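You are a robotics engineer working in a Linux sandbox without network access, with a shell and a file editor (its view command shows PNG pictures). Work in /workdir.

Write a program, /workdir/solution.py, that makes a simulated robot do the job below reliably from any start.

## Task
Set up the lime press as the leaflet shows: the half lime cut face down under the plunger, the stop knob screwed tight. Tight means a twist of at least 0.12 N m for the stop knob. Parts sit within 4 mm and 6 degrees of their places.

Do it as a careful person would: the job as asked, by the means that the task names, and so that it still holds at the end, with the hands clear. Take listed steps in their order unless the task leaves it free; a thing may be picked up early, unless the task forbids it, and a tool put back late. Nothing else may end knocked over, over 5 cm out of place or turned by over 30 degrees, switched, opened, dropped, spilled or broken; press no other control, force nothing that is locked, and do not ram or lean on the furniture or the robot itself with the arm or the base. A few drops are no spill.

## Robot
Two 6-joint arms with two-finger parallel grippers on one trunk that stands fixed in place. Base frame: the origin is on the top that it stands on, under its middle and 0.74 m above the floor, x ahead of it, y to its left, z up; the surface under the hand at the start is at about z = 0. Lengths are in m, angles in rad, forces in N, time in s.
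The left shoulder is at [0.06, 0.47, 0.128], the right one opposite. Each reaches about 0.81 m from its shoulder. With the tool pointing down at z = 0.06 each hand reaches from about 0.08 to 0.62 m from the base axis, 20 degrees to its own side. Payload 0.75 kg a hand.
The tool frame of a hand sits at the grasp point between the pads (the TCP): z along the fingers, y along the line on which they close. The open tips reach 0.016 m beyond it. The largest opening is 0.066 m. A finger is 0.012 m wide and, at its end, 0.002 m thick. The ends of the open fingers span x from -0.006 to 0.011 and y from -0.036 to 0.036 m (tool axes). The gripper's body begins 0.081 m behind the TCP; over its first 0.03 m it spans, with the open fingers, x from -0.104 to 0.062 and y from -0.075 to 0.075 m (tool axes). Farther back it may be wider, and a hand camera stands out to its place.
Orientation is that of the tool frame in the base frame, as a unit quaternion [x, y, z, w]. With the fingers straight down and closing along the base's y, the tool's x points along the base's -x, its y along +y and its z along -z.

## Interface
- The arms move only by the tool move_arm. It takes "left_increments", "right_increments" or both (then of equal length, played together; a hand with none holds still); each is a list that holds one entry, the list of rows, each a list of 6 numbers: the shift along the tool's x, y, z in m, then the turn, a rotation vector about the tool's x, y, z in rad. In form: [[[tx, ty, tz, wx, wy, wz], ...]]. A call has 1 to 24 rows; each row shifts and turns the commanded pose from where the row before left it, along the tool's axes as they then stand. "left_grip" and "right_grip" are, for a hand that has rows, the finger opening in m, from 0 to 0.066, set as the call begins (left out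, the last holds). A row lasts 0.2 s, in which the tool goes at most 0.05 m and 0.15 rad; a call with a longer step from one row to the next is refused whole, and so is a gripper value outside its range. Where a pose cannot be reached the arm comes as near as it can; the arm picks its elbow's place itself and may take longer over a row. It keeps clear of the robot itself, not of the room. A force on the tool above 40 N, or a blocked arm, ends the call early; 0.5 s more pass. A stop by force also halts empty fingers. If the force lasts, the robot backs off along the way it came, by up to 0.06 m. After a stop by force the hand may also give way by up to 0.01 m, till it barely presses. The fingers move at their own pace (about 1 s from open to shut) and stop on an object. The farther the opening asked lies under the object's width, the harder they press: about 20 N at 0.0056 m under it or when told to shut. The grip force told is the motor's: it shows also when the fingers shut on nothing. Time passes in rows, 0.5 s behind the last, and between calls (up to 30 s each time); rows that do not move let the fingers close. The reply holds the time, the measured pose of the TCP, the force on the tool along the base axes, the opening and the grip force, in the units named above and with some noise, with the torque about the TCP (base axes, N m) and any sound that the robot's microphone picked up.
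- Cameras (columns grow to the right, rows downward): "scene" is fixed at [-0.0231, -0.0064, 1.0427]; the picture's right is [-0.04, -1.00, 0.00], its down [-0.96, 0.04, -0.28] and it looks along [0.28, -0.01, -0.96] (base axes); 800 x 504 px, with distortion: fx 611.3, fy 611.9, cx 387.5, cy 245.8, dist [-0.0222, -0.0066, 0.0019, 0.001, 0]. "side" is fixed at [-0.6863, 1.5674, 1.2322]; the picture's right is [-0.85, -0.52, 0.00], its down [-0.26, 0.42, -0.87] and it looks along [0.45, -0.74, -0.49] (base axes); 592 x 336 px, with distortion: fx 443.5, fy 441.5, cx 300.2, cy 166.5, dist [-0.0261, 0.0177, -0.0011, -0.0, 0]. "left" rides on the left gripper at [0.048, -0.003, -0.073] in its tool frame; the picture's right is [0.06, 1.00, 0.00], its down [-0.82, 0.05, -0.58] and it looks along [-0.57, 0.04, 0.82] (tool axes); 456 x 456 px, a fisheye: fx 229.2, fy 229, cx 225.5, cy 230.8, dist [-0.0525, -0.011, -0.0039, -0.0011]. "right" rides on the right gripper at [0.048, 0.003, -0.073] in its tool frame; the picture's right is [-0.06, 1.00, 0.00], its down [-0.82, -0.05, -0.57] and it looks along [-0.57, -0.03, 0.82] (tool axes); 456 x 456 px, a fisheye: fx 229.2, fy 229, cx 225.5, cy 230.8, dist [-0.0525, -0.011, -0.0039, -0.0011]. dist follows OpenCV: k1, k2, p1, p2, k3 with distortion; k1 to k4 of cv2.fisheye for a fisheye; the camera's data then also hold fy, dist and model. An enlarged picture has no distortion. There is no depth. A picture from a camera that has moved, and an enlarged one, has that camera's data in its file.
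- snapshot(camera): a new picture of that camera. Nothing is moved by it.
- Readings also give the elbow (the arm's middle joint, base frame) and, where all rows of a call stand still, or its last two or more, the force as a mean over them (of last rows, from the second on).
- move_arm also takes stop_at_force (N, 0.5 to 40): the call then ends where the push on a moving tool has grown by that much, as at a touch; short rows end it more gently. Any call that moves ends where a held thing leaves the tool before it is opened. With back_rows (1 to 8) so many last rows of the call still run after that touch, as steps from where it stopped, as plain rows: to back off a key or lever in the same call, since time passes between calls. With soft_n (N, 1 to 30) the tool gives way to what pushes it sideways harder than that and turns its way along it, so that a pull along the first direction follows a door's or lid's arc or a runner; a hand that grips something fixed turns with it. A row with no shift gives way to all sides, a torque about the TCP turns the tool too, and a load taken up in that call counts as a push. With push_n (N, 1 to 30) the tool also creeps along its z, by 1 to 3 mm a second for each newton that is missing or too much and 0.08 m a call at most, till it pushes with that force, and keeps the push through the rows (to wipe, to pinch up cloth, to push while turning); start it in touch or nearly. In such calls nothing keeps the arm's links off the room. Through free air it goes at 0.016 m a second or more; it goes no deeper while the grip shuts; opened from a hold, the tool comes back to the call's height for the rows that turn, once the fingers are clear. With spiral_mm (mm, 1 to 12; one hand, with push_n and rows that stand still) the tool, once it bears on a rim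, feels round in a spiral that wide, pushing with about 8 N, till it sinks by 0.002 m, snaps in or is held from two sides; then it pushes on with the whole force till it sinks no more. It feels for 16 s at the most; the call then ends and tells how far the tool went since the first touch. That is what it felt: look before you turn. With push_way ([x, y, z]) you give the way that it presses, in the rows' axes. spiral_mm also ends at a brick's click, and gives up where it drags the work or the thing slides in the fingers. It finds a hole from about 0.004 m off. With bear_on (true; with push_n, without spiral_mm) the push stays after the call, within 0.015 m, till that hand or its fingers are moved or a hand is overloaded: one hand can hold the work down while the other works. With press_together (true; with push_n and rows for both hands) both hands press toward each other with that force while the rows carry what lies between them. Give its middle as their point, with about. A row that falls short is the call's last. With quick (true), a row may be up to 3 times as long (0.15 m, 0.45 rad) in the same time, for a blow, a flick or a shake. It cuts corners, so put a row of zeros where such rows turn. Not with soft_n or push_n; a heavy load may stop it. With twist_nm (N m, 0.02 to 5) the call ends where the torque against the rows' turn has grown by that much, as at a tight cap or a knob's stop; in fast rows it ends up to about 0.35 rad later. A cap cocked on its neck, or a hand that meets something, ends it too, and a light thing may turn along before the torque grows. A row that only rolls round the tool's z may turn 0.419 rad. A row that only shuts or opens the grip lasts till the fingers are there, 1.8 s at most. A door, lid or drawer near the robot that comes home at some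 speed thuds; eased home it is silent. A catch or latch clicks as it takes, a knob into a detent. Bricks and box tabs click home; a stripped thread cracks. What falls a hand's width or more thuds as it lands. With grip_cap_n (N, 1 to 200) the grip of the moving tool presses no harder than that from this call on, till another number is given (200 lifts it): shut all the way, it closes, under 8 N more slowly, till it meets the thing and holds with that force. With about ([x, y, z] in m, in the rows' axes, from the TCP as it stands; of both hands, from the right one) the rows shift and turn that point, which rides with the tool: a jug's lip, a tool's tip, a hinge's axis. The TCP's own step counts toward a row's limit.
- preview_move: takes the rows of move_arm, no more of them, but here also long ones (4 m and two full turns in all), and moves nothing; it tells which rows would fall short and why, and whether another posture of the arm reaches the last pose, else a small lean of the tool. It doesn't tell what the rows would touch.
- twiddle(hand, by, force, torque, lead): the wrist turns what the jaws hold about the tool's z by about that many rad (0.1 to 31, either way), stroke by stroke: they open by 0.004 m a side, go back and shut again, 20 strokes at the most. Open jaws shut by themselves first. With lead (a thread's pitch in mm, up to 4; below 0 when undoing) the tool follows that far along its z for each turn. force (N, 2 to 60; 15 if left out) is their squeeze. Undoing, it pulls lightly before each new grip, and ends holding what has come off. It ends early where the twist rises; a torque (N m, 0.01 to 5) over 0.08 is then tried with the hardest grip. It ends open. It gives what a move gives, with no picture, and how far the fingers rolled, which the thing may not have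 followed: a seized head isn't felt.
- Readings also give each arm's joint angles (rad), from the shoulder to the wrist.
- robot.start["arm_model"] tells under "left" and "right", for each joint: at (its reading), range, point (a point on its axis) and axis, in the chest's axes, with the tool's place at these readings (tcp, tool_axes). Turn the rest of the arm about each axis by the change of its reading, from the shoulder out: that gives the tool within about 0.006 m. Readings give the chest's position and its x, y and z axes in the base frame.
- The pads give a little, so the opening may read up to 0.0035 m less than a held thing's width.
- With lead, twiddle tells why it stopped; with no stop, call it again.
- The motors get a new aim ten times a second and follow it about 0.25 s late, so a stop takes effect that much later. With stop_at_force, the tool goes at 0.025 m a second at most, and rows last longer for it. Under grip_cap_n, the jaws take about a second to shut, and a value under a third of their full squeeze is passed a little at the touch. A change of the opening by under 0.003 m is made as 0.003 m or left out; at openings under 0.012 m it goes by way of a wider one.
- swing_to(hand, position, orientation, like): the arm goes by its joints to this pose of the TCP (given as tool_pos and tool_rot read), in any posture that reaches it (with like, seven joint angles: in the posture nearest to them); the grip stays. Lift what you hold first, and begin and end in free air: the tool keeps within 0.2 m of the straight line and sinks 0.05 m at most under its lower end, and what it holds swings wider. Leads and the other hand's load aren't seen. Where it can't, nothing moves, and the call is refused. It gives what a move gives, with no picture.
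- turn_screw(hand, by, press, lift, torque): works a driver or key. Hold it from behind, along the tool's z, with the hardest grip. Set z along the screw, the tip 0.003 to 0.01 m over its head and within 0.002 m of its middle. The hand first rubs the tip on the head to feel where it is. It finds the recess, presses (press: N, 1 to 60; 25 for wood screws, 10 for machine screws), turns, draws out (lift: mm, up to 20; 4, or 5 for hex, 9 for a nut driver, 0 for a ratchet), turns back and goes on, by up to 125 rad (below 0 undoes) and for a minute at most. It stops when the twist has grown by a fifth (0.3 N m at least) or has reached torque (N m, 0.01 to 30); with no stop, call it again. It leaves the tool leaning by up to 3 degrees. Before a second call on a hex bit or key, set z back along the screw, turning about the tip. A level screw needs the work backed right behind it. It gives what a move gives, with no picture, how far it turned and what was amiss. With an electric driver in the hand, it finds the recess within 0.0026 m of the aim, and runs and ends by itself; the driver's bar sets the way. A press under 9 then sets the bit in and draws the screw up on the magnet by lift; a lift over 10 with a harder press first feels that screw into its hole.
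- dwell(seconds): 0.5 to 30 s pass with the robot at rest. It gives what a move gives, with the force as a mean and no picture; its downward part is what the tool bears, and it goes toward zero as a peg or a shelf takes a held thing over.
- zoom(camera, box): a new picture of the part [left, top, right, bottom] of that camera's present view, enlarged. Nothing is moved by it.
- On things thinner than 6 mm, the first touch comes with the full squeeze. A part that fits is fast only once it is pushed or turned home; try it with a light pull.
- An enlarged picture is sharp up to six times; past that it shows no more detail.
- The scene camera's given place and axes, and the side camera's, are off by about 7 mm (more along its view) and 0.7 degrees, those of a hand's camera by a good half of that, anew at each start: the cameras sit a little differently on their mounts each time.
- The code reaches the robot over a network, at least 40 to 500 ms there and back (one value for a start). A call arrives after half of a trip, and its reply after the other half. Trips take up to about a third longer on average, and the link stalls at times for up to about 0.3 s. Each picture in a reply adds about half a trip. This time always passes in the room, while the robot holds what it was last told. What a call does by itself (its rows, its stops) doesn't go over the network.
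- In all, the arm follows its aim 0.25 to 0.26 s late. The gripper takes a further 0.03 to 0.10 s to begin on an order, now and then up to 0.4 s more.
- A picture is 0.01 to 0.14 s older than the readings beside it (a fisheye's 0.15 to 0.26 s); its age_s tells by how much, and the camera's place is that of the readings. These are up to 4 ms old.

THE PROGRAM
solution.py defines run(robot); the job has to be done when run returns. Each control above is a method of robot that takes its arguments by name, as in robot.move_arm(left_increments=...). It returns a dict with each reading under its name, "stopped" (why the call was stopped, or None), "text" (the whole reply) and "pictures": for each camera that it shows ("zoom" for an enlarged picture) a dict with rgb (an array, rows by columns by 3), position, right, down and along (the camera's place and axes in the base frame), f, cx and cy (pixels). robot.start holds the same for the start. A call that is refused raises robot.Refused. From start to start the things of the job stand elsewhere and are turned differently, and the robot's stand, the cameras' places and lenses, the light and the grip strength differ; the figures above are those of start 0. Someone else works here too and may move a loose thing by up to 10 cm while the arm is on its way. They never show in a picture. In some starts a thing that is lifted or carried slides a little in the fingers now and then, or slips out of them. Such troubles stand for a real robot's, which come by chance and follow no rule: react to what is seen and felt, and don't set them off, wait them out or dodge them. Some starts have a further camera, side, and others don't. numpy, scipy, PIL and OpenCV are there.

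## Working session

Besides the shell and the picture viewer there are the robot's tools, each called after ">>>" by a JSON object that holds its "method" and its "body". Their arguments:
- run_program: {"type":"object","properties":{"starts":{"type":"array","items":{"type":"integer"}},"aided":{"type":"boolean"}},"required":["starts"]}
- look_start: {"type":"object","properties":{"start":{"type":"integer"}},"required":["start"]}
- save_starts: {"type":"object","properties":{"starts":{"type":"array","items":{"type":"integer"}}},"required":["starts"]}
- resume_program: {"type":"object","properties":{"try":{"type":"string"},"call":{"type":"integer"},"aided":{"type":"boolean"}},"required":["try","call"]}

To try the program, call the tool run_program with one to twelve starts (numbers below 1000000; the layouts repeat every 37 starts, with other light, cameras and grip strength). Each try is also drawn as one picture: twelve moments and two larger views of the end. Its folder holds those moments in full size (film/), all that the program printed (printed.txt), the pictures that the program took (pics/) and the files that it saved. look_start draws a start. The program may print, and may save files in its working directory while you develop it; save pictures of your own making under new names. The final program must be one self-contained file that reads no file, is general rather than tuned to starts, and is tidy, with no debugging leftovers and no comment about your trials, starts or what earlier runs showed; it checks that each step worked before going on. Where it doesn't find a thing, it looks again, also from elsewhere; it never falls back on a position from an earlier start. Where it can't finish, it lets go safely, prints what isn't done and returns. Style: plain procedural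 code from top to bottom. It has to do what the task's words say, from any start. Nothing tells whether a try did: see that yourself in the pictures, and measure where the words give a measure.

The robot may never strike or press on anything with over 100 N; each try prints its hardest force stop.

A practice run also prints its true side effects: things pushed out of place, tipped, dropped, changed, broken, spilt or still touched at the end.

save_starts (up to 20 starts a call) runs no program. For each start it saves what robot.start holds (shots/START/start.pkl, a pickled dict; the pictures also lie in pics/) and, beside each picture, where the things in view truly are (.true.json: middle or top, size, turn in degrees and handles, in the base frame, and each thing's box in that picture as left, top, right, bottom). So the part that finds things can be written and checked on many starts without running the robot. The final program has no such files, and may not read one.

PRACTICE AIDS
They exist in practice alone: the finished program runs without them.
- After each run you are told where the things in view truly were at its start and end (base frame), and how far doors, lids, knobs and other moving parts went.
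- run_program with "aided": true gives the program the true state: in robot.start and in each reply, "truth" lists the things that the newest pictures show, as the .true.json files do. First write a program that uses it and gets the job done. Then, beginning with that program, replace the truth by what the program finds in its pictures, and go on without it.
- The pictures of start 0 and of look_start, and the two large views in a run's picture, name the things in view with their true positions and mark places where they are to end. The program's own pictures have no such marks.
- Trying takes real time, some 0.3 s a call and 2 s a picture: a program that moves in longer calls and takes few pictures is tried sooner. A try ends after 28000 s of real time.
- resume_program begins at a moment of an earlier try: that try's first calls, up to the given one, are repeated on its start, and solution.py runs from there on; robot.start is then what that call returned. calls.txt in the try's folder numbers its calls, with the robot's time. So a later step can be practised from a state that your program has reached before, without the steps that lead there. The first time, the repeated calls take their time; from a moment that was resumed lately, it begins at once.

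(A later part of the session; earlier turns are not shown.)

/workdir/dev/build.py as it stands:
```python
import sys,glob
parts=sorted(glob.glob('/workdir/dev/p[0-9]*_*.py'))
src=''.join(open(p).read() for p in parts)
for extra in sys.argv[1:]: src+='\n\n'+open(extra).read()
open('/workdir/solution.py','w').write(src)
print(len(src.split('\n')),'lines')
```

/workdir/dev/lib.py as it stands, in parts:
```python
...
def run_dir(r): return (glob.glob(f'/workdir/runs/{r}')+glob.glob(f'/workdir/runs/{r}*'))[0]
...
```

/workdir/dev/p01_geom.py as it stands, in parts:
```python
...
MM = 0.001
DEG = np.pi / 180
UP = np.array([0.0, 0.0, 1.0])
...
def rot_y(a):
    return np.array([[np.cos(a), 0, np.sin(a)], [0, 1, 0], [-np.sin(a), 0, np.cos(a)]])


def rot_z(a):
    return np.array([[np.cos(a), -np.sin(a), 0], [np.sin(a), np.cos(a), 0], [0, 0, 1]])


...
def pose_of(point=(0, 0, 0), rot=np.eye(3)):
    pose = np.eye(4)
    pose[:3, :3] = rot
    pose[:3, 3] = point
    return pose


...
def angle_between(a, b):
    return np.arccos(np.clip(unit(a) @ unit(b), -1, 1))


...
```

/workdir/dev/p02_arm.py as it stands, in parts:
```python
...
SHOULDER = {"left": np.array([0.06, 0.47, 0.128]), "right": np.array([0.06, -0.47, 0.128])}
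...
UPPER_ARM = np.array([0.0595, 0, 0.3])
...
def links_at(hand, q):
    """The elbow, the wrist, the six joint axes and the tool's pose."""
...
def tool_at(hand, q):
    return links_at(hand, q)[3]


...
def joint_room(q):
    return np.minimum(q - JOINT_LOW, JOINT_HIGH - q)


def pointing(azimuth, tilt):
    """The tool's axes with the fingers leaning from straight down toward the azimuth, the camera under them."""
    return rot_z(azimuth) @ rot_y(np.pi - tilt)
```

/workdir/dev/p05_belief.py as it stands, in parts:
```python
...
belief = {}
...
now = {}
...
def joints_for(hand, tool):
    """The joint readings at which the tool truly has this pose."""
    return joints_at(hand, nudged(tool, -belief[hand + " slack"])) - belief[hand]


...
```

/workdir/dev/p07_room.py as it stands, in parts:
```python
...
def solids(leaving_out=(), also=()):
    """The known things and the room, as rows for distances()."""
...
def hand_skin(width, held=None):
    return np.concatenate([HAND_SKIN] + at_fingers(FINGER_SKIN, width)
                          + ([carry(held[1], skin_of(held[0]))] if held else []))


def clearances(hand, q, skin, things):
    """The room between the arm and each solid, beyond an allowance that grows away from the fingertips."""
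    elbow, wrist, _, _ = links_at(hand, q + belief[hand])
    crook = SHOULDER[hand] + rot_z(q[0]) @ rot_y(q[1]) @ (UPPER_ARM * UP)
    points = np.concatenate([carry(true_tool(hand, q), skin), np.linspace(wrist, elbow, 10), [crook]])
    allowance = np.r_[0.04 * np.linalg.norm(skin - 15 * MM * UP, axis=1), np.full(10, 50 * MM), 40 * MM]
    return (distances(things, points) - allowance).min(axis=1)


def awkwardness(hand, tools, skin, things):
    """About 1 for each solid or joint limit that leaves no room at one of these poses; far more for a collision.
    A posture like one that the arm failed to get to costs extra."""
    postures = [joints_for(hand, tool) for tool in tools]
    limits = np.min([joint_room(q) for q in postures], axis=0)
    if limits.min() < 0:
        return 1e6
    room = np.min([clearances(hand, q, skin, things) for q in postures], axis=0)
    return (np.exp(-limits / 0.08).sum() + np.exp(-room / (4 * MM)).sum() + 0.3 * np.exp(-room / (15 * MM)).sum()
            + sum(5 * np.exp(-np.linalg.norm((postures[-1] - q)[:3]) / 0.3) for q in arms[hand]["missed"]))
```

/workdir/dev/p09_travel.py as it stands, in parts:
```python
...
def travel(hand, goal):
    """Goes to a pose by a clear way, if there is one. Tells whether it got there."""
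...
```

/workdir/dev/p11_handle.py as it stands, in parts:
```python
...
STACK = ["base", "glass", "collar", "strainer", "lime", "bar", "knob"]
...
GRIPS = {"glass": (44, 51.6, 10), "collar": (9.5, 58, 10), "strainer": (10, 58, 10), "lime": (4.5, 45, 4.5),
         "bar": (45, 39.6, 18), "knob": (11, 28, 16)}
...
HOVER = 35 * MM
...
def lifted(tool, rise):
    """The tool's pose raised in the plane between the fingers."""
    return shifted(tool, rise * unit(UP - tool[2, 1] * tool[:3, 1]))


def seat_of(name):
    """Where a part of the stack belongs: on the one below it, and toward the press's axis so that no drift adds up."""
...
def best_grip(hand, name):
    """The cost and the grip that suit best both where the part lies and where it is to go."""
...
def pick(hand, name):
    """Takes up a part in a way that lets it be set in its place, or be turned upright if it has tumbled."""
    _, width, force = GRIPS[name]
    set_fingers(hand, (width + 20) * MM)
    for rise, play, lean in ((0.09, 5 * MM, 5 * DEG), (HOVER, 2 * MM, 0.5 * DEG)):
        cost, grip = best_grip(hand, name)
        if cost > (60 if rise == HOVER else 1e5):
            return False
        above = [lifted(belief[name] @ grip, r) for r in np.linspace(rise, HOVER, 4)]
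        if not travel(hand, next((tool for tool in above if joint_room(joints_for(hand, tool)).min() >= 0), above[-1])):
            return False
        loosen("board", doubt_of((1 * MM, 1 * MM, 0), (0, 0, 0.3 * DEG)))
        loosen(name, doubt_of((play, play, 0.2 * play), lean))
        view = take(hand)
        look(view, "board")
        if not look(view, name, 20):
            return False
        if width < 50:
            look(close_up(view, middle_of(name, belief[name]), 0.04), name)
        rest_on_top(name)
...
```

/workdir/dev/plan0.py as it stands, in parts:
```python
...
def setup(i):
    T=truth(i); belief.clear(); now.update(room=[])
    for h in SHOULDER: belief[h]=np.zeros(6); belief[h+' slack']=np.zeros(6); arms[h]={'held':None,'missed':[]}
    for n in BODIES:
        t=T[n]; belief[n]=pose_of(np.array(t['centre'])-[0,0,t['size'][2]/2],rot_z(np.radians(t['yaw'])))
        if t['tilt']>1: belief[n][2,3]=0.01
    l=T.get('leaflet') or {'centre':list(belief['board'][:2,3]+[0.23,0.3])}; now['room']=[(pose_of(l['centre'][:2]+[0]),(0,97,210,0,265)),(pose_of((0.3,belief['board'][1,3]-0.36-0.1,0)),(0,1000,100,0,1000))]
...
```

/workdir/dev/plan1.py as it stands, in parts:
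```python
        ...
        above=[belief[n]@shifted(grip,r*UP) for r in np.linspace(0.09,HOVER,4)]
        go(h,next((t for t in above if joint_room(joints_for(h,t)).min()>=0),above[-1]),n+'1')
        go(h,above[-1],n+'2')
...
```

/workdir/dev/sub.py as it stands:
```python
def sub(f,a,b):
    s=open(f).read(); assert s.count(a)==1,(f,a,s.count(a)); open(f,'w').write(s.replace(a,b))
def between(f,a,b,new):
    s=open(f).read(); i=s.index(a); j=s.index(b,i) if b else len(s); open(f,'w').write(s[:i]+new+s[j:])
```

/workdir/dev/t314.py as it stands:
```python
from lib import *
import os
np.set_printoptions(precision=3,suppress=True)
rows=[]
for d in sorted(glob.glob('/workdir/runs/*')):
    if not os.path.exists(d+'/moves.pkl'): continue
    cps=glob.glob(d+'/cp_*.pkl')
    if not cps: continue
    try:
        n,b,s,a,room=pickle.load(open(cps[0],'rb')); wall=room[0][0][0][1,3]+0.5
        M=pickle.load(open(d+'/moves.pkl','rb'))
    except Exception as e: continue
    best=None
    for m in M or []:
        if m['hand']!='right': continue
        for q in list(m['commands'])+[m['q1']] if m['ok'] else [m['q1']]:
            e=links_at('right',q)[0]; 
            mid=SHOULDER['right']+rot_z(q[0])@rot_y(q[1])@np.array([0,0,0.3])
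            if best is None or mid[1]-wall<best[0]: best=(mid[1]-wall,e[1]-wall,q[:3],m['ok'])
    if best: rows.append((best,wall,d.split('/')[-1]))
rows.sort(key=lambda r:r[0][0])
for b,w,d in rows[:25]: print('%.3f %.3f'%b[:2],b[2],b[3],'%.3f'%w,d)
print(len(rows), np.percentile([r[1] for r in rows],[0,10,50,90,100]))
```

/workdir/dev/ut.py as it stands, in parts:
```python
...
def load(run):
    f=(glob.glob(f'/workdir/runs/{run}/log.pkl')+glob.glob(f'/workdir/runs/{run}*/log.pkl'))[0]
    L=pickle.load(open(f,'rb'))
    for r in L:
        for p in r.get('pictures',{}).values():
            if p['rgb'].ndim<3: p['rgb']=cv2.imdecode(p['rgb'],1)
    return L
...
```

>>> {"method": "run_program", "body": {"starts": [397,400,405,387,376,378,381,395,396,371,372,399], "aided": true}}

```text
start 397: the program ran to its end; ended at 1259 s after 534 calls; force stops 0; side effects: none; picture: runs/048_start397/film.png
truly, at the start (base frame, m): lime press base middle [0.159, 0.075, 0.092], turned -55.0 degrees; juice glass middle [0.149, -0.186, 0.04], turned -16.0 degrees; drip collar middle [0.156, -0.367, 0.011], turned 81.0 degrees; pip strainer middle [0.268, -0.303, 0.019], turned 34.0 degrees; half lime middle [0.336, -0.02, 0.013], turned -86.0 degrees; plunger bar middle [0.3, -0.098, 0.042], turned -180.0 degrees; stop knob middle [0.221, -0.166, 0.024], turned -36.0 degrees; lime press leaflet middle [0.488, 0.158, 0.133], turned -86.0 degrees; press board middle [0.234, -0.197, 0.005], turned -90.0 degrees
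truly, at the end (base frame, m): lime press base middle [0.159, 0.076, 0.092], turned -54.0 degrees; juice glass middle [0.159, 0.077, 0.048], turned 50.0 degrees; drip collar middle [0.158, 0.077, 0.082], turned -123.0 degrees; pip strainer middle [0.158, 0.077, 0.095], turned -148.0 degrees; half lime middle [0.159, 0.078, 0.112], turned 22.0 degrees; plunger bar middle [0.159, 0.077, 0.157], turned -54.0 degrees; stop knob middle [0.197, 0.024, 0.186], turned -58.0 degrees; lime press leaflet middle [0.488, 0.158, 0.133], turned -86.0 degrees; press board middle [0.234, -0.197, 0.005], turned -90.0 degrees

start 400: the program ran to its end; ended at 1131 s after 571 calls; force stops 0; side effects: none; picture: runs/048_start400/film.png
truly, at the start (base frame, m): lime press base middle [0.214, 0.1, 0.092], turned 105.0 degrees; juice glass middle [0.281, -0.338, 0.03], turned -57.0 degrees; drip collar middle [0.224, -0.054, 0.021], turned 26.0 degrees; pip strainer middle [0.137, -0.184, 0.016], turned 1.0 degrees; half lime middle [0.178, -0.387, 0.013], turned 177.0 degrees; plunger bar middle [0.404, -0.127, 0.038], turned 180.0 degrees; stop knob middle [0.252, -0.173, 0.024], turned 61.0 degrees; lime press leaflet middle [0.505, 0.152, 0.133], turned -87.0 degrees; press board middle [0.257, -0.178, 0.005], turned -90.0 degrees
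truly, at the end (base frame, m): lime press base middle [0.215, 0.1, 0.092], turned 105.0 degrees; juice glass middle [0.214, 0.099, 0.048], turned 41.0 degrees; drip collar middle [0.214, 0.1, 0.082], turned 18.0 degrees; pip strainer middle [0.214, 0.1, 0.095], turned 90.0 degrees; half lime middle [0.214, 0.099, 0.112], turned 28.0 degrees; plunger bar middle [0.214, 0.1, 0.157], turned -75.0 degrees; stop knob middle [0.198, 0.163, 0.186], turned 16.0 degrees

start 405: the program ran to its end; ended at 1197 s after 548 calls; force stops 0; side effects: none; picture: runs/048_start405/film.png
truly, at the start (base frame, m): lime press base middle [0.291, 0.084, 0.092], turned -92.0 degrees; juice glass middle [0.181, -0.158, 0.03], turned -65.0 degrees; drip collar middle [0.397, -0.111, 0.021], turned 60.0 degrees; pip strainer middle [0.168, -0.06, 0.009], turned 97.0 degrees; half lime middle [0.24, -0.33, 0.018], turned 152.0 degrees; plunger bar middle [0.485, -0.248, 0.038], turned 5.0 degrees; stop knob middle [0.358, -0.202, 0.024], turned -112.0 degrees; press board middle [0.344, -0.184, 0.005], turned -93.0 degrees; lime press leaflet middle [0.585, 0.142, 0.133], turned -90.0 degrees
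truly, at the end (base frame, m): lime press base middle [0.282, 0.082, 0.092], turned -98.0 degrees; juice glass middle [0.283, 0.082, 0.048], turned -65.0 degrees; drip collar middle [0.284, 0.081, 0.082], turned 69.0 degrees; pip strainer middle [0.285, 0.081, 0.095], turned 47.0 degrees; half lime middle [0.284, 0.083, 0.112], turned -55.0 degrees; plunger bar middle [0.282, 0.083, 0.157], turned 82.0 degrees; stop knob middle [0.273, 0.018, 0.186], turned -129.0 degrees

start 387: the program ran to its end; ended at 1162 s after 621 calls; force stops 0; side effects: none; picture: runs/048_start387/film.png
truly, at the start (base frame, m): lime press base middle [0.168, 0.065, 0.092], turned -95.0 degrees; juice glass middle [0.384, -0.167, 0.03], turned -172.0 degrees; drip collar middle [0.164, -0.104, 0.021], turned -2.0 degrees; pip strainer middle [0.134, -0.272, 0.019], turned 94.0 degrees; half lime middle [0.302, -0.001, 0.013], turned -53.0 degrees; plunger bar middle [0.314, -0.318, 0.042], turned -151.0 degrees; stop knob middle [0.202, -0.226, 0.024], turned 55.0 degrees; lime press leaflet middle [0.499, 0.166, 0.133], turned -89.0 degrees; press board middle [0.226, -0.219, 0.005], turned -92.0 degrees
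truly, at the end (base frame, m): lime press base middle [0.168, 0.064, 0.092], turned -95.0 degrees; juice glass middle [0.169, 0.063, 0.048], turned -172.0 degrees; drip collar middle [0.17, 0.063, 0.082], turned -9.0 degrees; pip strainer middle [0.169, 0.063, 0.095], turned 5.0 degrees; half lime middle [0.169, 0.064, 0.112], turned -135.0 degrees; plunger bar middle [0.168, 0.064, 0.157], turned -95.0 degrees; stop knob middle [0.163, -0.001, 0.186], turned 41.0 degrees; press board middle [0.226, -0.219, 0.005], turned -92.0 degrees; lime press leaflet middle [0.499, 0.166, 0.133], turned -89.0 degrees

start 376: the program ran to its end; ended at 1023 s after 538 calls; force stops 0; side effects: none; picture: runs/048_start376/film.png
truly, at the start (base frame, m): lime press base middle [0.25, 0.061, 0.092], turned -20.0 degrees; juice glass middle [0.319, -0.127, 0.04], turned -75.0 degrees; drip collar middle [0.298, -0.377, 0.011], turned -144.0 degrees; pip strainer middle [0.217, -0.242, 0.019], turned -12.0 degrees; half lime middle [0.404, 0.03, 0.013], turned 65.0 degrees; plunger bar middle [0.465, -0.211, 0.038], turned -19.0 degrees; stop knob middle [0.315, -0.221, 0.024], turned -144.0 degrees; lime press leaflet middle [0.564, 0.154, 0.133], turned -91.0 degrees; press board middle [0.309, -0.192, 0.005], turned -89.0 degrees
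truly, at the end (base frame, m): lime press base middle [0.258, 0.071, 0.092], turned -11.0 degrees; juice glass middle [0.258, 0.071, 0.048], turned -28.0 degrees; drip collar middle [0.258, 0.072, 0.082], turned -30.0 degrees; pip strainer middle [0.258, 0.071, 0.095], turned 61.0 degrees; half lime middle [0.259, 0.072, 0.112], turned 77.0 degrees; plunger bar middle [0.258, 0.071, 0.157], turned -12.0 degrees; stop knob middle [0.322, 0.058, 0.186], turned -164.0 degrees; press board middle [0.309, -0.192, 0.005], turned -89.0 degrees

start 378: the program ran to its end; ended at 1077 s after 565 calls; force stops 0; side effects: none; picture: runs/048_start378/film.png
truly, at the start (base frame, m): lime press base middle [0.204, 0.095, 0.092], turned -47.0 degrees; juice glass middle [0.353, -0.011, 0.03], turned -98.0 degrees; drip collar middle [0.158, -0.287, 0.016], turned 7.0 degrees; pip strainer middle [0.259, -0.336, 0.017], turned -30.0 degrees; half lime middle [0.318, -0.149, 0.023], turned 65.0 degrees; plunger bar middle [0.448, -0.186, 0.032], turned -80.0 degrees; stop knob middle [0.326, -0.213, 0.024], turned 11.0 degrees; lime press leaflet middle [0.562, 0.146, 0.133], turned -87.0 degrees; press board middle [0.285, -0.2, 0.005], turned -90.0 degrees
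truly, at the end (base frame, m): lime press base middle [0.204, 0.096, 0.092], turned -46.0 degrees; juice glass middle [0.205, 0.096, 0.048], turned -69.0 degrees; drip collar middle [0.205, 0.096, 0.082], turned -125.0 degrees; pip strainer middle [0.204, 0.097, 0.095], turned 121.0 degrees; half lime middle [0.204, 0.097, 0.112], turned -119.0 degrees; plunger bar middle [0.204, 0.096, 0.157], turned -46.0 degrees; stop knob middle [0.249, 0.05, 0.186], turned -20.0 degrees; press board middle [0.292, -0.197, 0.005], turned -91.0 degrees

start 381: the program ran to its end; ended at 1175 s after 574 calls; force stops 0; side effects: none; picture: runs/048_start381/film.png
truly, at the start (base frame, m): lime press base middle [0.202, 0.063, 0.092], turned -98.0 degrees; juice glass middle [0.234, -0.168, 0.04], turned 101.0 degrees; drip collar middle [0.247, -0.426, 0.011], turned -112.0 degrees; pip strainer middle [0.151, -0.308, 0.01], turned -97.0 degrees; half lime middle [0.316, -0.321, 0.023], turned -18.0 degrees; plunger bar middle [0.464, -0.291, 0.032], turned 72.0 degrees; stop knob middle [0.3, -0.255, 0.024], turned -154.0 degrees; press board middle [0.285, -0.25, 0.005], turned -90.0 degrees; lime press leaflet middle [0.528, 0.098, 0.133], turned -93.0 degrees
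truly, at the end (base frame, m): lime press base middle [0.201, 0.063, 0.092], turned -98.0 degrees; juice glass middle [0.2, 0.063, 0.048], turned 100.0 degrees; drip collar middle [0.201, 0.064, 0.082], turned -35.0 degrees; pip strainer middle [0.201, 0.063, 0.095], turned 178.0 degrees; half lime middle [0.202, 0.064, 0.112], turned -8.0 degrees; plunger bar middle [0.202, 0.063, 0.157], turned 82.0 degrees; stop knob middle [0.192, -0.002, 0.186], turned -158.0 degrees; press board middle [0.285, -0.25, 0.005], turned -90.0 degrees

start 395: the program ran to its end; ended at 995 s after 531 calls; force stops 0; side effects: none; picture: runs/048_start395/film.png
truly, at the start (base frame, m): lime press base middle [0.186, 0.081, 0.092], turned -103.0 degrees; juice glass middle [0.33, -0.284, 0.04], turned -146.0 degrees; drip collar middle [0.346, -0.013, 0.011], turned -84.0 degrees; pip strainer middle [0.151, -0.211, 0.01], turned -40.0 degrees; half lime middle [0.291, -0.361, 0.013], turned 91.0 degrees; plunger bar middle [0.432, -0.151, 0.038], turned -165.0 degrees; stop knob middle [0.324, -0.167, 0.024], turned 89.0 degrees; lime press leaflet middle [0.545, 0.128, 0.133], turned -97.0 degrees; press board middle [0.285, -0.2, 0.005], turned -90.0 degrees
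truly, at the end (base frame, m): lime press base middle [0.186, 0.081, 0.092], turned -103.0 degrees; juice glass middle [0.187, 0.081, 0.048], turned 68.0 degrees; drip collar middle [0.186, 0.081, 0.082], turned -72.0 degrees; pip strainer middle [0.186, 0.08, 0.095], turned -113.0 degrees; half lime middle [0.186, 0.082, 0.112], turned 108.0 degrees; plunger bar middle [0.187, 0.081, 0.157], turned -103.0 degrees; stop knob middle [0.172, 0.018, 0.186], turned 87.0 degrees; press board middle [0.285, -0.2, 0.005], turned -90.0 degrees

start 396: the program ran to its end; ended at 1452 s after 620 calls; force stops 0; side effects: none; picture: runs/048_start396/film.png
truly, at the start (base frame, m): lime press base middle [0.215, -0.071, 0.092], turned -73.0 degrees; juice glass middle [0.458, -0.4, 0.03], turned 68.0 degrees; drip collar middle [0.395, -0.177, 0.011], turned -22.0 degrees; pip strainer middle [0.199, -0.525, 0.009], turned -140.0 degrees; half lime middle [0.138, -0.25, 0.013], turned 78.0 degrees; plunger bar middle [0.377, -0.372, 0.042], turned -87.0 degrees; stop knob middle [0.322, -0.386, 0.024], turned -53.0 degrees; press board middle [0.292, -0.356, 0.005], turned -87.0 degrees
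truly, at the end (base frame, m): lime press base middle [0.215, -0.071, 0.092], turned -73.0 degrees; juice glass middle [0.216, -0.071, 0.048], turned 140.0 degrees; drip collar middle [0.216, -0.07, 0.082], turned -17.0 degrees; pip strainer middle [0.217, -0.071, 0.095], turned 8.0 degrees; half lime middle [0.217, -0.071, 0.112], turned 88.0 degrees; plunger bar middle [0.216, -0.071, 0.157], turned -73.0 degrees; stop knob middle [0.234, -0.133, 0.186], turned 37.0 degrees; press board middle [0.291, -0.356, 0.005], turned -87.0 degrees

start 371: the program ran to its end; ended at 1090 s after 549 calls; force stops 0; side effects: none; picture: runs/048_start371/film.png
truly, at the start (base frame, m): lime press base middle [0.3, 0.058, 0.092], turned 89.0 degrees; juice glass middle [0.242, -0.425, 0.03], turned -119.0 degrees; drip collar middle [0.388, -0.363, 0.017], turned -159.0 degrees; pip strainer middle [0.217, -0.274, 0.019], turned -6.0 degrees; half lime middle [0.299, -0.154, 0.023], turned -85.0 degrees; plunger bar middle [0.42, -0.141, 0.042], turned 67.0 degrees; stop knob middle [0.334, -0.261, 0.024], turned 85.0 degrees; press board middle [0.326, -0.215, 0.005], turned -95.0 degrees
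truly, at the end (base frame, m): lime press base middle [0.3, 0.058, 0.092], turned 88.0 degrees; juice glass middle [0.301, 0.057, 0.048], turned -19.0 degrees; drip collar middle [0.301, 0.058, 0.082], turned -62.0 degrees; pip strainer middle [0.301, 0.058, 0.095], turned 130.0 degrees; half lime middle [0.3, 0.059, 0.112], turned -32.0 degrees; plunger bar middle [0.3, 0.059, 0.157], turned 89.0 degrees; stop knob middle [0.301, 0.123, 0.186], turned 28.0 degrees; press board middle [0.326, -0.215, 0.005], turned -95.0 degrees

start 372: the program ran to its end; ended at 1166 s after 593 calls; force stops 0; side effects: none; picture: runs/048_start372/film.png
truly, at the start (base frame, m): lime press base middle [0.334, 0.015, 0.092], turned 38.0 degrees; juice glass middle [0.211, -0.333, 0.03], turned 121.0 degrees; drip collar middle [0.249, -0.478, 0.011], turned -99.0 degrees; pip strainer middle [0.458, -0.263, 0.019], turned -169.0 degrees; half lime middle [0.265, -0.206, 0.023], turned -161.0 degrees; plunger bar middle [0.481, -0.397, 0.032], turned 88.0 degrees; stop knob middle [0.305, -0.329, 0.024], turned 142.0 degrees; press board middle [0.354, -0.283, 0.005], turned -92.0 degrees
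truly, at the end (base frame, m): lime press base middle [0.334, 0.019, 0.092], turned 40.0 degrees; juice glass middle [0.334, 0.018, 0.048], turned -56.0 degrees; drip collar middle [0.334, 0.019, 0.082], turned -161.0 degrees; pip strainer middle [0.333, 0.019, 0.095], turned 171.0 degrees; half lime middle [0.335, 0.019, 0.112], turned 132.0 degrees; plunger bar middle [0.333, 0.019, 0.157], turned -140.0 degrees; stop knob middle [0.383, 0.061, 0.186], turned -58.0 degrees; press board middle [0.353, -0.283, 0.005], turned -93.0 degrees

start 399: the program ran to its end; ended at 1079 s after 579 calls; force stops 0; side effects: none; picture: runs/048_start399/film.png
truly, at the start (base frame, m): lime press base middle [0.236, 0.094, 0.092], turned 117.0 degrees; juice glass middle [0.184, -0.113, 0.037], turned 139.0 degrees; drip collar middle [0.229, -0.374, 0.011], turned -168.0 degrees; pip strainer middle [0.406, 0.0, 0.009], turned 104.0 degrees; half lime middle [0.507, -0.184, 0.013], turned -121.0 degrees; plunger bar middle [0.402, -0.18, 0.042], turned -84.0 degrees; stop knob middle [0.32, -0.183, 0.024], turned 148.0 degrees; lime press leaflet middle [0.574, 0.128, 0.133], turned -91.0 degrees; press board middle [0.316, -0.169, 0.005], turned -84.0 degrees
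truly, at the end (base frame, m): lime press base middle [0.236, 0.094, 0.092], turned 117.0 degrees; juice glass middle [0.235, 0.094, 0.048], turned -11.0 degrees; drip collar middle [0.234, 0.094, 0.082], turned -56.0 degrees; pip strainer middle [0.235, 0.094, 0.095], turned 143.0 degrees; half lime middle [0.236, 0.094, 0.112], turned -171.0 degrees; plunger bar middle [0.237, 0.094, 0.157], turned -63.0 degrees; stop knob middle [0.206, 0.151, 0.186], turned 104.0 degrees
```

```bash
cd /workdir/dev; for d in /workdir/runs/048_start*; do echo "== $(basename $d) $(cat $d/printed.txt | head -3)"; grep -E "STOPPED|REFUSED|Error|travel right False|travel left False| pick right .* False|set_in_place .* False|take_stock|put_down" $d/debug.txt | grep -v "twist" | sed -e 's/(the readings are.*//; s/; the commanded.*//' | cut -c1-140 | head -8; grep wring $d/debug.txt | awk '{printf "%s ", $5}'; echo; done; python3 t314.py | grep 048_
```

```text
== 048_start371 
 962.6 STOPPED move_arm stopped in row 5 (left hand): the torque grew by the amount asked
0.405 0.292 
== 048_start372 
1054.1 STOPPED move_arm stopped in row 7 (left hand): the torque grew by the amount asked
0.216 0.469 
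== 048_start376 
 916.9 STOPPED move_arm stopped in row 16 (left hand): the torque grew by the amount asked
0.235 0.312 
== 048_start378 
  64.3 c33 pick right glass False  (3s)
  64.3 c33 set_in_place glass False  (3s)
 101.9 c49 take_stock   (7s)
 957.1 STOPPED move_arm stopped in row 5 (left hand): the torque grew by the amount asked
0.237 0.225 
== 048_start381 
1024.1 STOPPED move_arm stopped in row 8 (right hand): the torque grew by the amount asked
0.189 0.397 
== 048_start387 
 517.7 STOPPED move_arm stopped in row 19 (right hand): the torque grew by the amount asked
1035.4 STOPPED move_arm stopped in row 10 (right hand): the torque grew by the amount asked
0.012 0.207 0.196 
== 048_start395 
 882.4 STOPPED move_arm stopped in row 5 (right hand): the torque grew by the amount asked
0.447 0.245 
== 048_start396 
 260.6 STOPPED short right row 5 (row 5: the arm would meet the robot's body; short by 0.005 m and 0.0 rad)
 264.7 c88 travel right False miss [  0.9  -0.6 -33.4] [ 0.1 -0.3  0.1] at [ 211.5 -527.7   92.8] F [0.6, -1.3, 3.2] 
 264.7 c88 pick right strainer False  (3s)
 264.7 c88 set_in_place strainer False  (3s)
 311.3 c106 take_stock   (8s)
 419.9 STOPPED move_arm stopped in row 11 (right hand): the held thing left the tool
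 426.0 c147 travel right False miss [ 75.1 122.   25.2] [  0.2  -0.1 -21.9] at [ 143.9 -187.2  121.2] F [0.3, -1.6, -1.6] 
 431.2 c149 put_down right   
0.162 0.309 
== 048_start397 
1138.1 STOPPED move_arm stopped in row 14 (left hand): the torque grew by the amount asked
0.212 0.202 
== 048_start399 
 947.8 STOPPED move_arm stopped in row 11 (left hand): the torque grew by the amount asked
0.491 0.217 
== 048_start400 
 246.2 c114 pick right lime False  
 246.2 c114 set_in_place lime False  
 302.0 c136 take_stock   (6s)
1009.4 STOPPED move_arm stopped in row 21 (left hand): the torque grew by the amount asked
0.200 0.230 
== 048_start405 
1079.5 STOPPED move_arm stopped in row 10 (left hand): the torque grew by the amount asked
0.206 0.197 
0.024 0.073 [ 1.06  -0.311  2.377] True -0.574 048_start397
0.031 0.080 [ 1.062 -0.348  2.283] True -0.590 048_start387
0.043 0.101 [ 1.651 -0.232  2.257] True -0.582 048_start400
0.044 0.097 [ 1.153 -0.214  2.169] True -0.572 048_start395
0.048 0.076 [ 0.512 -0.279  1.45 ] True -0.558 048_start399
0.052 0.096 [ 0.985 -0.481  2.406] True -0.638 048_start381
```

```bash
cd /workdir/dev; cat > t317.py <<'E'
from lib import *
import sys
np.set_printoptions(precision=3,suppress=True)
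for r in sys.argv[1:]:
    d=run_dir(r)
    n,b,s,a,room=pickle.load(open(glob.glob(d+'/cp_*.pkl')[0],'rb')); wall=room[0][0][0][1,3]+0.5
    print(r,'wall %.3f'%wall,'board %.3f'%b['board'][1,3], 'offsets',b['right']/DEG)
    M=pickle.load(open(d+'/moves.pkl','rb'))
    cr=lambda q:(SHOULDER['right']+rot_z(q[0])@rot_y(q[1])@np.array([0,0,0.3]))[1]
    for m in M:
        if m['hand']!='right' or not len(m['commands']): continue
        lo=min(cr(q) for q in m['commands'])
        if lo-wall<0.05: print(m['n'],m['ok'],len(m['commands']),'cmd min %.3f end %.3f'%(lo,cr(m['q1'])),m['q1'],tool_at('right',m['q1'])[:3,3])
E
python3 t317.py 048_start387 048_start397 047_start313; cat > t318.py <<'E'
from lib import *
import re
rows=[]
for d in sorted(glob.glob('/workdir/runs/0[345]*')):
    cps=glob.glob(d+'/cp_*.pkl')
    if not cps: continue
    try:
        n,b,s,a,room=pickle.load(open(cps[0],'rb')); wall=room[0][0][0][1,3]+0.5
    except Exception: continue
    rows.append((int(d.split('start')[-1])%37,round(wall*1000),round((b['board'][1,3])*1000)))
import collections
by=collections.defaultdict(set)
for l,w,b in rows: by[l].add(w)
bd={l:b for l,w,b in rows}
for l in sorted(by,key=lambda l:bd[l]): print(l,bd[l],sorted(by[l]),[w-bd[l] for w in sorted(by[l])])
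E
python3 t318.py
```

```text
048_start387 wall -0.590 board -0.216 offsets [ 1.061  0.519 -1.187 -1.26  -2.822  2.001]
80 True 60 cmd min -0.559 end -0.557 [ 1.062 -0.339  2.282  0.134  1.384 -2.56 ] [ 0.134 -0.283  0.127]
84 True 16 cmd min -0.548 end -0.528 [ 1.054 -0.225  2.39   0.133  1.175 -2.583] [ 0.138 -0.283  0.071]
048_start397 wall -0.574 board -0.196 offsets [ 0.039 -0.15  -0.434 -0.058  0.706 -0.414]
29 True 14 cmd min -0.525 end -0.520 [ 1.265 -0.175  2.008  0.007  1.304  0.75 ] [ 0.148 -0.186  0.156]
53 True 79 cmd min -0.550 end -0.547 [ 1.052 -0.299  2.374 -0.151  1.554  2.876] [ 0.155 -0.365  0.113]
58 True 28 cmd min -0.539 end -0.510 [ 1.066 -0.154  2.467 -0.152  1.332  2.927] [ 0.153 -0.363  0.058]
68 True 77 cmd min -0.526 end -0.338 [ 1.516  0.456  1.424 -0.424  0.895  0.902] [0.154 0.073 0.107]
047_start313 wall -0.572 board -0.215 offsets [ 1.177  0.205 -0.577 -0.918 -3.262  1.852]
2 True 64 cmd min -0.555 end -0.551 [ 1.086 -0.311  2.264  0.094  1.407 -2.728] [ 0.137 -0.284  0.126]
6 True 24 cmd min -0.542 end -0.523 [ 1.071 -0.203  2.374  0.121  1.186 -2.667] [ 0.138 -0.281  0.071]
13 True 8 cmd min -0.528 end -0.523 [ 1.073 -0.204  2.375  0.115  1.19  -2.658] [ 0.138 -0.282  0.07 ]
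26 -354 [-744, -638] [-390, -284]
4 -339 [-624] [-285]
7 -319 [-638] [-319]
19 -306 [-622] [-316]
16 -301 [-658] [-357]
28 -300 [-672] [-372]
13 -299 [-652] [-353]
22 -299 [-654, -652] [-355, -353]
21 -297 [-630] [-333]
5 -295 [-674, -622] [-379, -327]
32 -293 [-676] [-383]
2 -283 [-686, -666] [-403, -383]
12 -277 [-654] [-377]
3 -272 [-634] [-362]
33 -268 [-610] [-342]
14 -253 [-580] [-327]
11 -250 [-638, -626] [-388, -376]
9 -246 [-608, -602] [-362, -356]
24 -244 [-632] [-388]
31 -235 [-622] [-387]
15 -229 [-616] [-387]
17 -216 [-590, -572, -556] [-374, -356, -340]
1 -215 [-622, -604] [-407, -389]
18 -209 [-578] [-369]
20 -209 [-592] [-383]
0 -208 [-572] [-364]
34 -204 [-584] [-380]
25 -202 [-584, -572] [-382, -370]
8 -199 [-586, -574] [-387, -375]
10 -197 [-564] [-367]
27 -196 [-582, -574] [-386, -378]
6 -192 [-578, -572] [-386, -380]
36 -190 [-578] [-388]
35 -186 [-594, -580] [-408, -394]
23 -176 [-572] [-396]
30 -174 [-586, -582] [-412, -408]
29 -166 [-576, -558] [-410, -392]
```

```bash
cd /workdir/dev; python3 - <<'E'
from sub import *
sub('p07_room.py','np.full(10, 50 * MM), 40 * MM]','np.full(11, 50 * MM)]')
sub('p11_handle.py','''        above = [lifted(belief[name] @ grip, r) for r in np.linspace(rise, HOVER, 4)]
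        if not travel(hand, next((tool for tool in above if joint_room(joints_for(hand, tool)).min() >= 0), above[-1])):
            return False
''','''        above = [lifted(belief[name] @ grip, r) for r in np.linspace(rise, HOVER, 4)]
        if not travel(hand, next((tool for tool in above if has_room(hand, tool)), above[-1])):
            return False
''')
s=open('p07_room.py').read()
s=s.replace('''def awkwardness(''','''def has_room(hand, tool):
    """Whether the empty hand can take this pose well clear of everything."""
    q = joints_for(hand, tool)
    return joint_room(q).min() >= 0 and clearances(hand, q, hand_skin(opening(hand)), solids()).min() > 10 * MM


def awkwardness(''')
open('p07_room.py','w').write(s)
sub('plan1.py',"next((t for t in above if joint_room(joints_for(h,t)).min()>=0),above[-1])","next((t for t in above if has_room(h,t)),above[-1])")
E
cat > t319.py <<'E'
exec(open("plan0.py").read().split("GH=")[0])
Q={}; WD={}
def joints(h): return Q[h]
def opening(h): return WD[h]
for i in map(int,sys.argv[1:]):
  for back in (0.335,0.39):
    setup(i); now['placed']=[]
    wall=min(belief['board'][1,3]-back,-0.22-back); true=min(belief['board'][1,3]-0.39,-0.6)
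    now['room'][1]=(pose_of((0.3,wall-0.1,0)),(0,1000,100,0,1000))
    h='right'; Q[h]=joints_for(h,pose_of((0.3, -0.43, 0.38), pointing(15 * DEG, 12 * DEG)))
    out=''
    for n in STACK[1:]:
        WD[h]=min(66,GRIPS[n][1]+20)*MM
        cost,grip=best_grip(h,n)
        above=[lifted(belief[n]@grip,r) for r in np.linspace(0.09,HOVER,4)]
        k=next((k for k,t in enumerate(above) if has_room(h,t)),3); k0=next((k for k,t in enumerate(above) if joint_room(joints_for(h,t)).min()>=0),3)
        room=min((SHOULDER[h]+rot_z(q[0])@rot_y(q[1])@(UPPER_ARM*UP))[1]-true for q in [joints_for(h,t) for t in above[k:]])
        if k!=k0 or cost>6 or room<0.065: out+=' | %s cost %.1f t%.0f k %d/%d room %.0f'%(n,cost,angle_between(grip[:3,2],-UP)/DEG,k,k0,room/MM)
        belief[n]=seat_of(n)
    if out: print(i,'%.3f'%wall,out,flush=True)
E
timeout 560 python3 t319.py $(seq 0 18) > /tmp/a1.txt & timeout 560 python3 t319.py $(seq 19 36) > /tmp/a2.txt; wait; cat /tmp/a1.txt /tmp/a2.txt
```

```text
0 -0.555  | collar cost 2.3 t45 k 1/0 room 113
1 -0.555  | strainer cost 3.0 t10 k 3/0 room 113
2 -0.618  | glass cost 2.0 t0 k 2/0 room 117
6 -0.555  | strainer cost 2.9 t10 k 1/0 room 108 | lime cost 5.6 t40 k 3/0 room 258
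6 -0.610  | lime cost 5.6 t40 k 3/0 room 258
8 -0.555  | strainer cost 3.1 t10 k 3/0 room 110
9 -0.582  | collar cost 2.9 t5 k 1/0 room 120
10 -0.610  | strainer cost 3.1 t10 k 0/0 room 65
12 -0.613  | strainer cost 3.8 t0 k 3/0 room 116
17 -0.610  | strainer cost 2.9 t10 k 1/0 room 60
18 -0.555  | lime cost 4.9 t10 k 3/0 room 302
18 -0.610  | lime cost 4.9 t10 k 3/0 room 302
21 -0.635  | strainer cost 3.0 t10 k 3/0 room 262
21 -0.690  | strainer cost 3.0 t10 k 3/0 room 262
25 -0.555  | strainer cost 2.6 t10 k 3/0 room 112 | lime cost 3.3 t10 k 1/0 room 107
25 -0.610  | strainer cost 2.5 t10 k 0/0 room 59
26 -0.691  | strainer cost 6.8 t25 k 3/0 room 306
26 -0.746  | strainer cost 5.7 t40 k 3/0 room 274
27 -0.555  | glass cost 2.3 t0 k 3/0 room 99 | collar cost 13.2 t35 k 3/0 room 108 | strainer cost 2.8 t5 k 2/0 room 106 | lime cost 6.9 t30 k 3/0 room 349
27 -0.610  | collar cost 9.8 t25 k 3/0 room 75 | lime cost 6.9 t30 k 3/0 room 349
29 -0.555  | strainer cost 4.0 t15 k 3/0 room 284
29 -0.610  | strainer cost 4.0 t15 k 3/0 room 284
30 -0.555  | strainer cost 2.9 t15 k 3/0 room 114 | lime cost 7.5 t35 k 3/0 room 124
30 -0.610  | lime cost 7.4 t35 k 3/0 room 124
31 -0.572  | collar cost 2.6 t0 k 3/0 room 120
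33 -0.604  | collar cost 2.4 t0 k 3/0 room 118
35 -0.555  | lime cost 2.8 t15 k 3/0 room 109
```

```bash
cd /workdir/dev; python3 - <<'E'
from sub import *
sub('p11_handle.py','''        if not travel(hand, next((tool for tool in above if has_room(hand, tool)), above[-1])):
''','''        if not travel(hand, roomiest(hand, above)):
''')
between('p07_room.py','def has_room(','def awkwardness(','')
s=open('p07_room.py').read()
if 'def awkwardness(' not in s: print('LOST awkwardness')
s=s.rstrip('\n')+'''


def roomiest(hand, tools):
    """Of these poses for the empty hand, the highest that is not much more awkward than the others."""
    skin, things = hand_skin(opening(hand)), solids()
    return min(tools, key=lambda tool: awkwardness(hand, [tool], skin, things) - 14 * tool[2, 3])
'''
s=s.replace('''    elbow, wrist, _, _ = links_at(hand, q + belief[hand])
    crook = SHOULDER[hand] + rot_z(q[0]) @ rot_y(q[1]) @ (UPPER_ARM * UP)
''','''    angles = q + belief[hand]
    elbow, wrist, _, _ = links_at(hand, angles)
    crook = SHOULDER[hand] + rot_z(angles[0]) @ rot_y(angles[1]) @ (UPPER_ARM * UP)
''')
open('p07_room.py','w').write(s)
sub('plan1.py',"next((t for t in above if has_room(h,t)),above[-1])","roomiest(h,above)")
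sub('t319.py',"k=next((k for k,t in enumerate(above) if has_room(h,t)),3)","b=roomiest(h,above); k=[t is b for t in above].index(True)")
E
tail -42 p07_room.py; cat sub.py
timeout 500 python3 t319.py $(seq 0 18) > /tmp/a1.txt & timeout 500 python3 t319.py $(seq 19 36) > /tmp/a2.txt; wait; cat /tmp/a1.txt /tmp/a2.txt
```

```text
    return np.sqrt(np.maximum(out, 0)**2 + np.maximum(z, 0)**2) + np.minimum(np.maximum(out, z), 0)


def skin_of(name):
    """Points round the solids of a thing, in its own frame."""
    ways = np.array([(np.cos(a), np.sin(a)) for a in np.arange(0.5, 16) * np.pi / 8])
    return np.array([(x + half_x * reach * np.sign(u) + radius * u, half_y * np.sign(v) + radius * v, z)
                     for x, half_x, half_y, radius, top in BODIES[name] for u, v in ways
                     for z in np.linspace(0, top, 3) for reach in ((0.4, 0.7, 1) if half_x else (1,))]) * MM


def hand_skin(width, held=None):
    return np.concatenate([HAND_SKIN] + at_fingers(FINGER_SKIN, width)
                          + ([carry(held[1], skin_of(held[0]))] if held else []))


def clearances(hand, q, skin, things):
    """The room between the arm and each solid, beyond an allowance that grows away from the fingertips."""
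    angles = q + belief[hand]
    elbow, wrist, _, _ = links_at(hand, angles)
    crook = SHOULDER[hand] + rot_z(angles[0]) @ rot_y(angles[1]) @ (UPPER_ARM * UP)
    points = np.concatenate([carry(true_tool(hand, q), skin), np.linspace(wrist, elbow, 10), [crook]])
    allowance = np.r_[0.04 * np.linalg.norm(skin - 15 * MM * UP, axis=1), np.full(11, 50 * MM)]
    return (distances(things, points) - allowance).min(axis=1)


def awkwardness(hand, tools, skin, things):
    """About 1 for each solid or joint limit that leaves no room at one of these poses; far more for a collision.
    A posture like one that the arm failed to get to costs extra."""
    postures = [joints_for(hand, tool) for tool in tools]
    limits = np.min([joint_room(q) for q in postures], axis=0)
    if limits.min() < 0:
        return 1e6
    room = np.min([clearances(hand, q, skin, things) for q in postures], axis=0)
    return (np.exp(-limits / 0.08).sum() + np.exp(-room / (4 * MM)).sum() + 0.3 * np.exp(-room / (15 * MM)).sum()
            + sum(5 * np.exp(-np.linalg.norm((postures[-1] - q)[:3]) / 0.3) for q in arms[hand]["missed"]))


def roomiest(hand, tools):
    """Of these poses for the empty hand, the highest that is not much more awkward than the others."""
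    skin, things = hand_skin(opening(hand)), solids()
    return min(tools, key=lambda tool: awkwardness(hand, [tool], skin, things) - 14 * tool[2, 3])
def sub(f,a,b):
    s=open(f).read(); assert s.count(a)==1,(f,a,s.count(a)); open(f,'w').write(s.replace(a,b))
def between(f,a,b,new):
    s=open(f).read(); i=s.index(a); j=s.index(b,i) if b else len(s); open(f,'w').write(s[:i]+new+s[j:])
0 -0.555  | collar cost 2.3 t45 k 1/0 room 113
1 -0.555  | strainer cost 3.0 t10 k 2/0 room 106
8 -0.555  | strainer cost 3.1 t10 k 1/0 room 100
10 -0.610  | strainer cost 3.1 t10 k 0/0 room 65
12 -0.613  | strainer cost 3.8 t0 k 2/0 room 111
17 -0.610  | strainer cost 2.9 t10 k 1/0 room 60
25 -0.555  | strainer cost 2.6 t10 k 2/0 room 102
25 -0.610  | strainer cost 2.5 t10 k 0/0 room 59
26 -0.691  | strainer cost 6.8 t25 k 0/0 room 306
27 -0.555  | glass cost 2.3 t0 k 3/0 room 99 | collar cost 13.2 t35 k 3/0 room 108 | strainer cost 2.8 t5 k 1/0 room 100 | lime cost 6.9 t30 k 0/0 room 346
27 -0.610  | collar cost 9.8 t25 k 0/0 room 44 | lime cost 6.9 t30 k 0/0 room 346
30 -0.555  | strainer cost 2.9 t15 k 2/0 room 103 | lime cost 7.5 t35 k 0/0 room 110
30 -0.610  | lime cost 7.4 t35 k 0/0 room 110
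31 -0.572  | collar cost 2.6 t0 k 2/0 room 114
33 -0.604  | collar cost 2.4 t0 k 3/0 room 118
35 -0.555  | lime cost 2.8 t15 k 2/0 room 101
```

```bash
cd /workdir/dev; python3 build.py; cp ../solution.py clean_v2.py; diff clean_v1.py clean_v2.py; awk 'length>120' ../solution.py | wc -l; python3 -c "import ast;ast.parse(open('/workdir/solution.py').read())"; grep -nE "open\(|pickle|truth|DBG" ../solution.py
```

```text
1750 lines
603c603
<                       "held": None}
---
>                       "held": None, "missed": []}
780,782c780,784
<     elbow, wrist, _, _ = links_at(hand, q + belief[hand])
<     points = np.concatenate([carry(true_tool(hand, q), skin), np.linspace(wrist, elbow, 10)])
<     allowance = np.r_[0.04 * np.linalg.norm(skin - 15 * MM * UP, axis=1), np.full(10, 50 * MM)]
---
>     angles = q + belief[hand]
>     elbow, wrist, _, _ = links_at(hand, angles)
>     crook = SHOULDER[hand] + rot_z(angles[0]) @ rot_y(angles[1]) @ (UPPER_ARM * UP)
>     points = np.concatenate([carry(true_tool(hand, q), skin), np.linspace(wrist, elbow, 10), [crook]])
>     allowance = np.r_[0.04 * np.linalg.norm(skin - 15 * MM * UP, axis=1), np.full(11, 50 * MM)]
787c789,790
<     """About 1 for each solid or joint limit that leaves no room at one of these poses; far more for a collision."""
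---
>     """About 1 for each solid or joint limit that leaves no room at one of these poses; far more for a collision.
>     A posture like one that the arm failed to get to costs extra."""
793c796,803
<     return np.exp(-limits / 0.08).sum() + np.exp(-room / (4 * MM)).sum() + 0.3 * np.exp(-room / (15 * MM)).sum()
---
>     return (np.exp(-limits / 0.08).sum() + np.exp(-room / (4 * MM)).sum() + 0.3 * np.exp(-room / (15 * MM)).sum()
>             + sum(5 * np.exp(-np.linalg.norm((postures[-1] - q)[:3]) / 0.3) for q in arms[hand]["missed"]))
> 
> 
> def roomiest(hand, tools):
>     """Of these poses for the empty hand, the highest that is not much more awkward than the others."""
>     skin, things = hand_skin(opening(hand)), solids()
>     return min(tools, key=lambda tool: awkwardness(hand, [tool], skin, things) - 14 * tool[2, 3])
1152c1162,1165
<     return path is not None and follow(hand, path)
---
>     if path is not None and follow(hand, path):
>         return True
>     arms[hand]["missed"].append(joints_for(hand, goal))
>     return False
1406c1419
<         if not travel(hand, next((tool for tool in above if joint_room(joints_for(hand, tool)).min() >= 0), above[-1])):
---
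>         if not travel(hand, roomiest(hand, above)):
0
```

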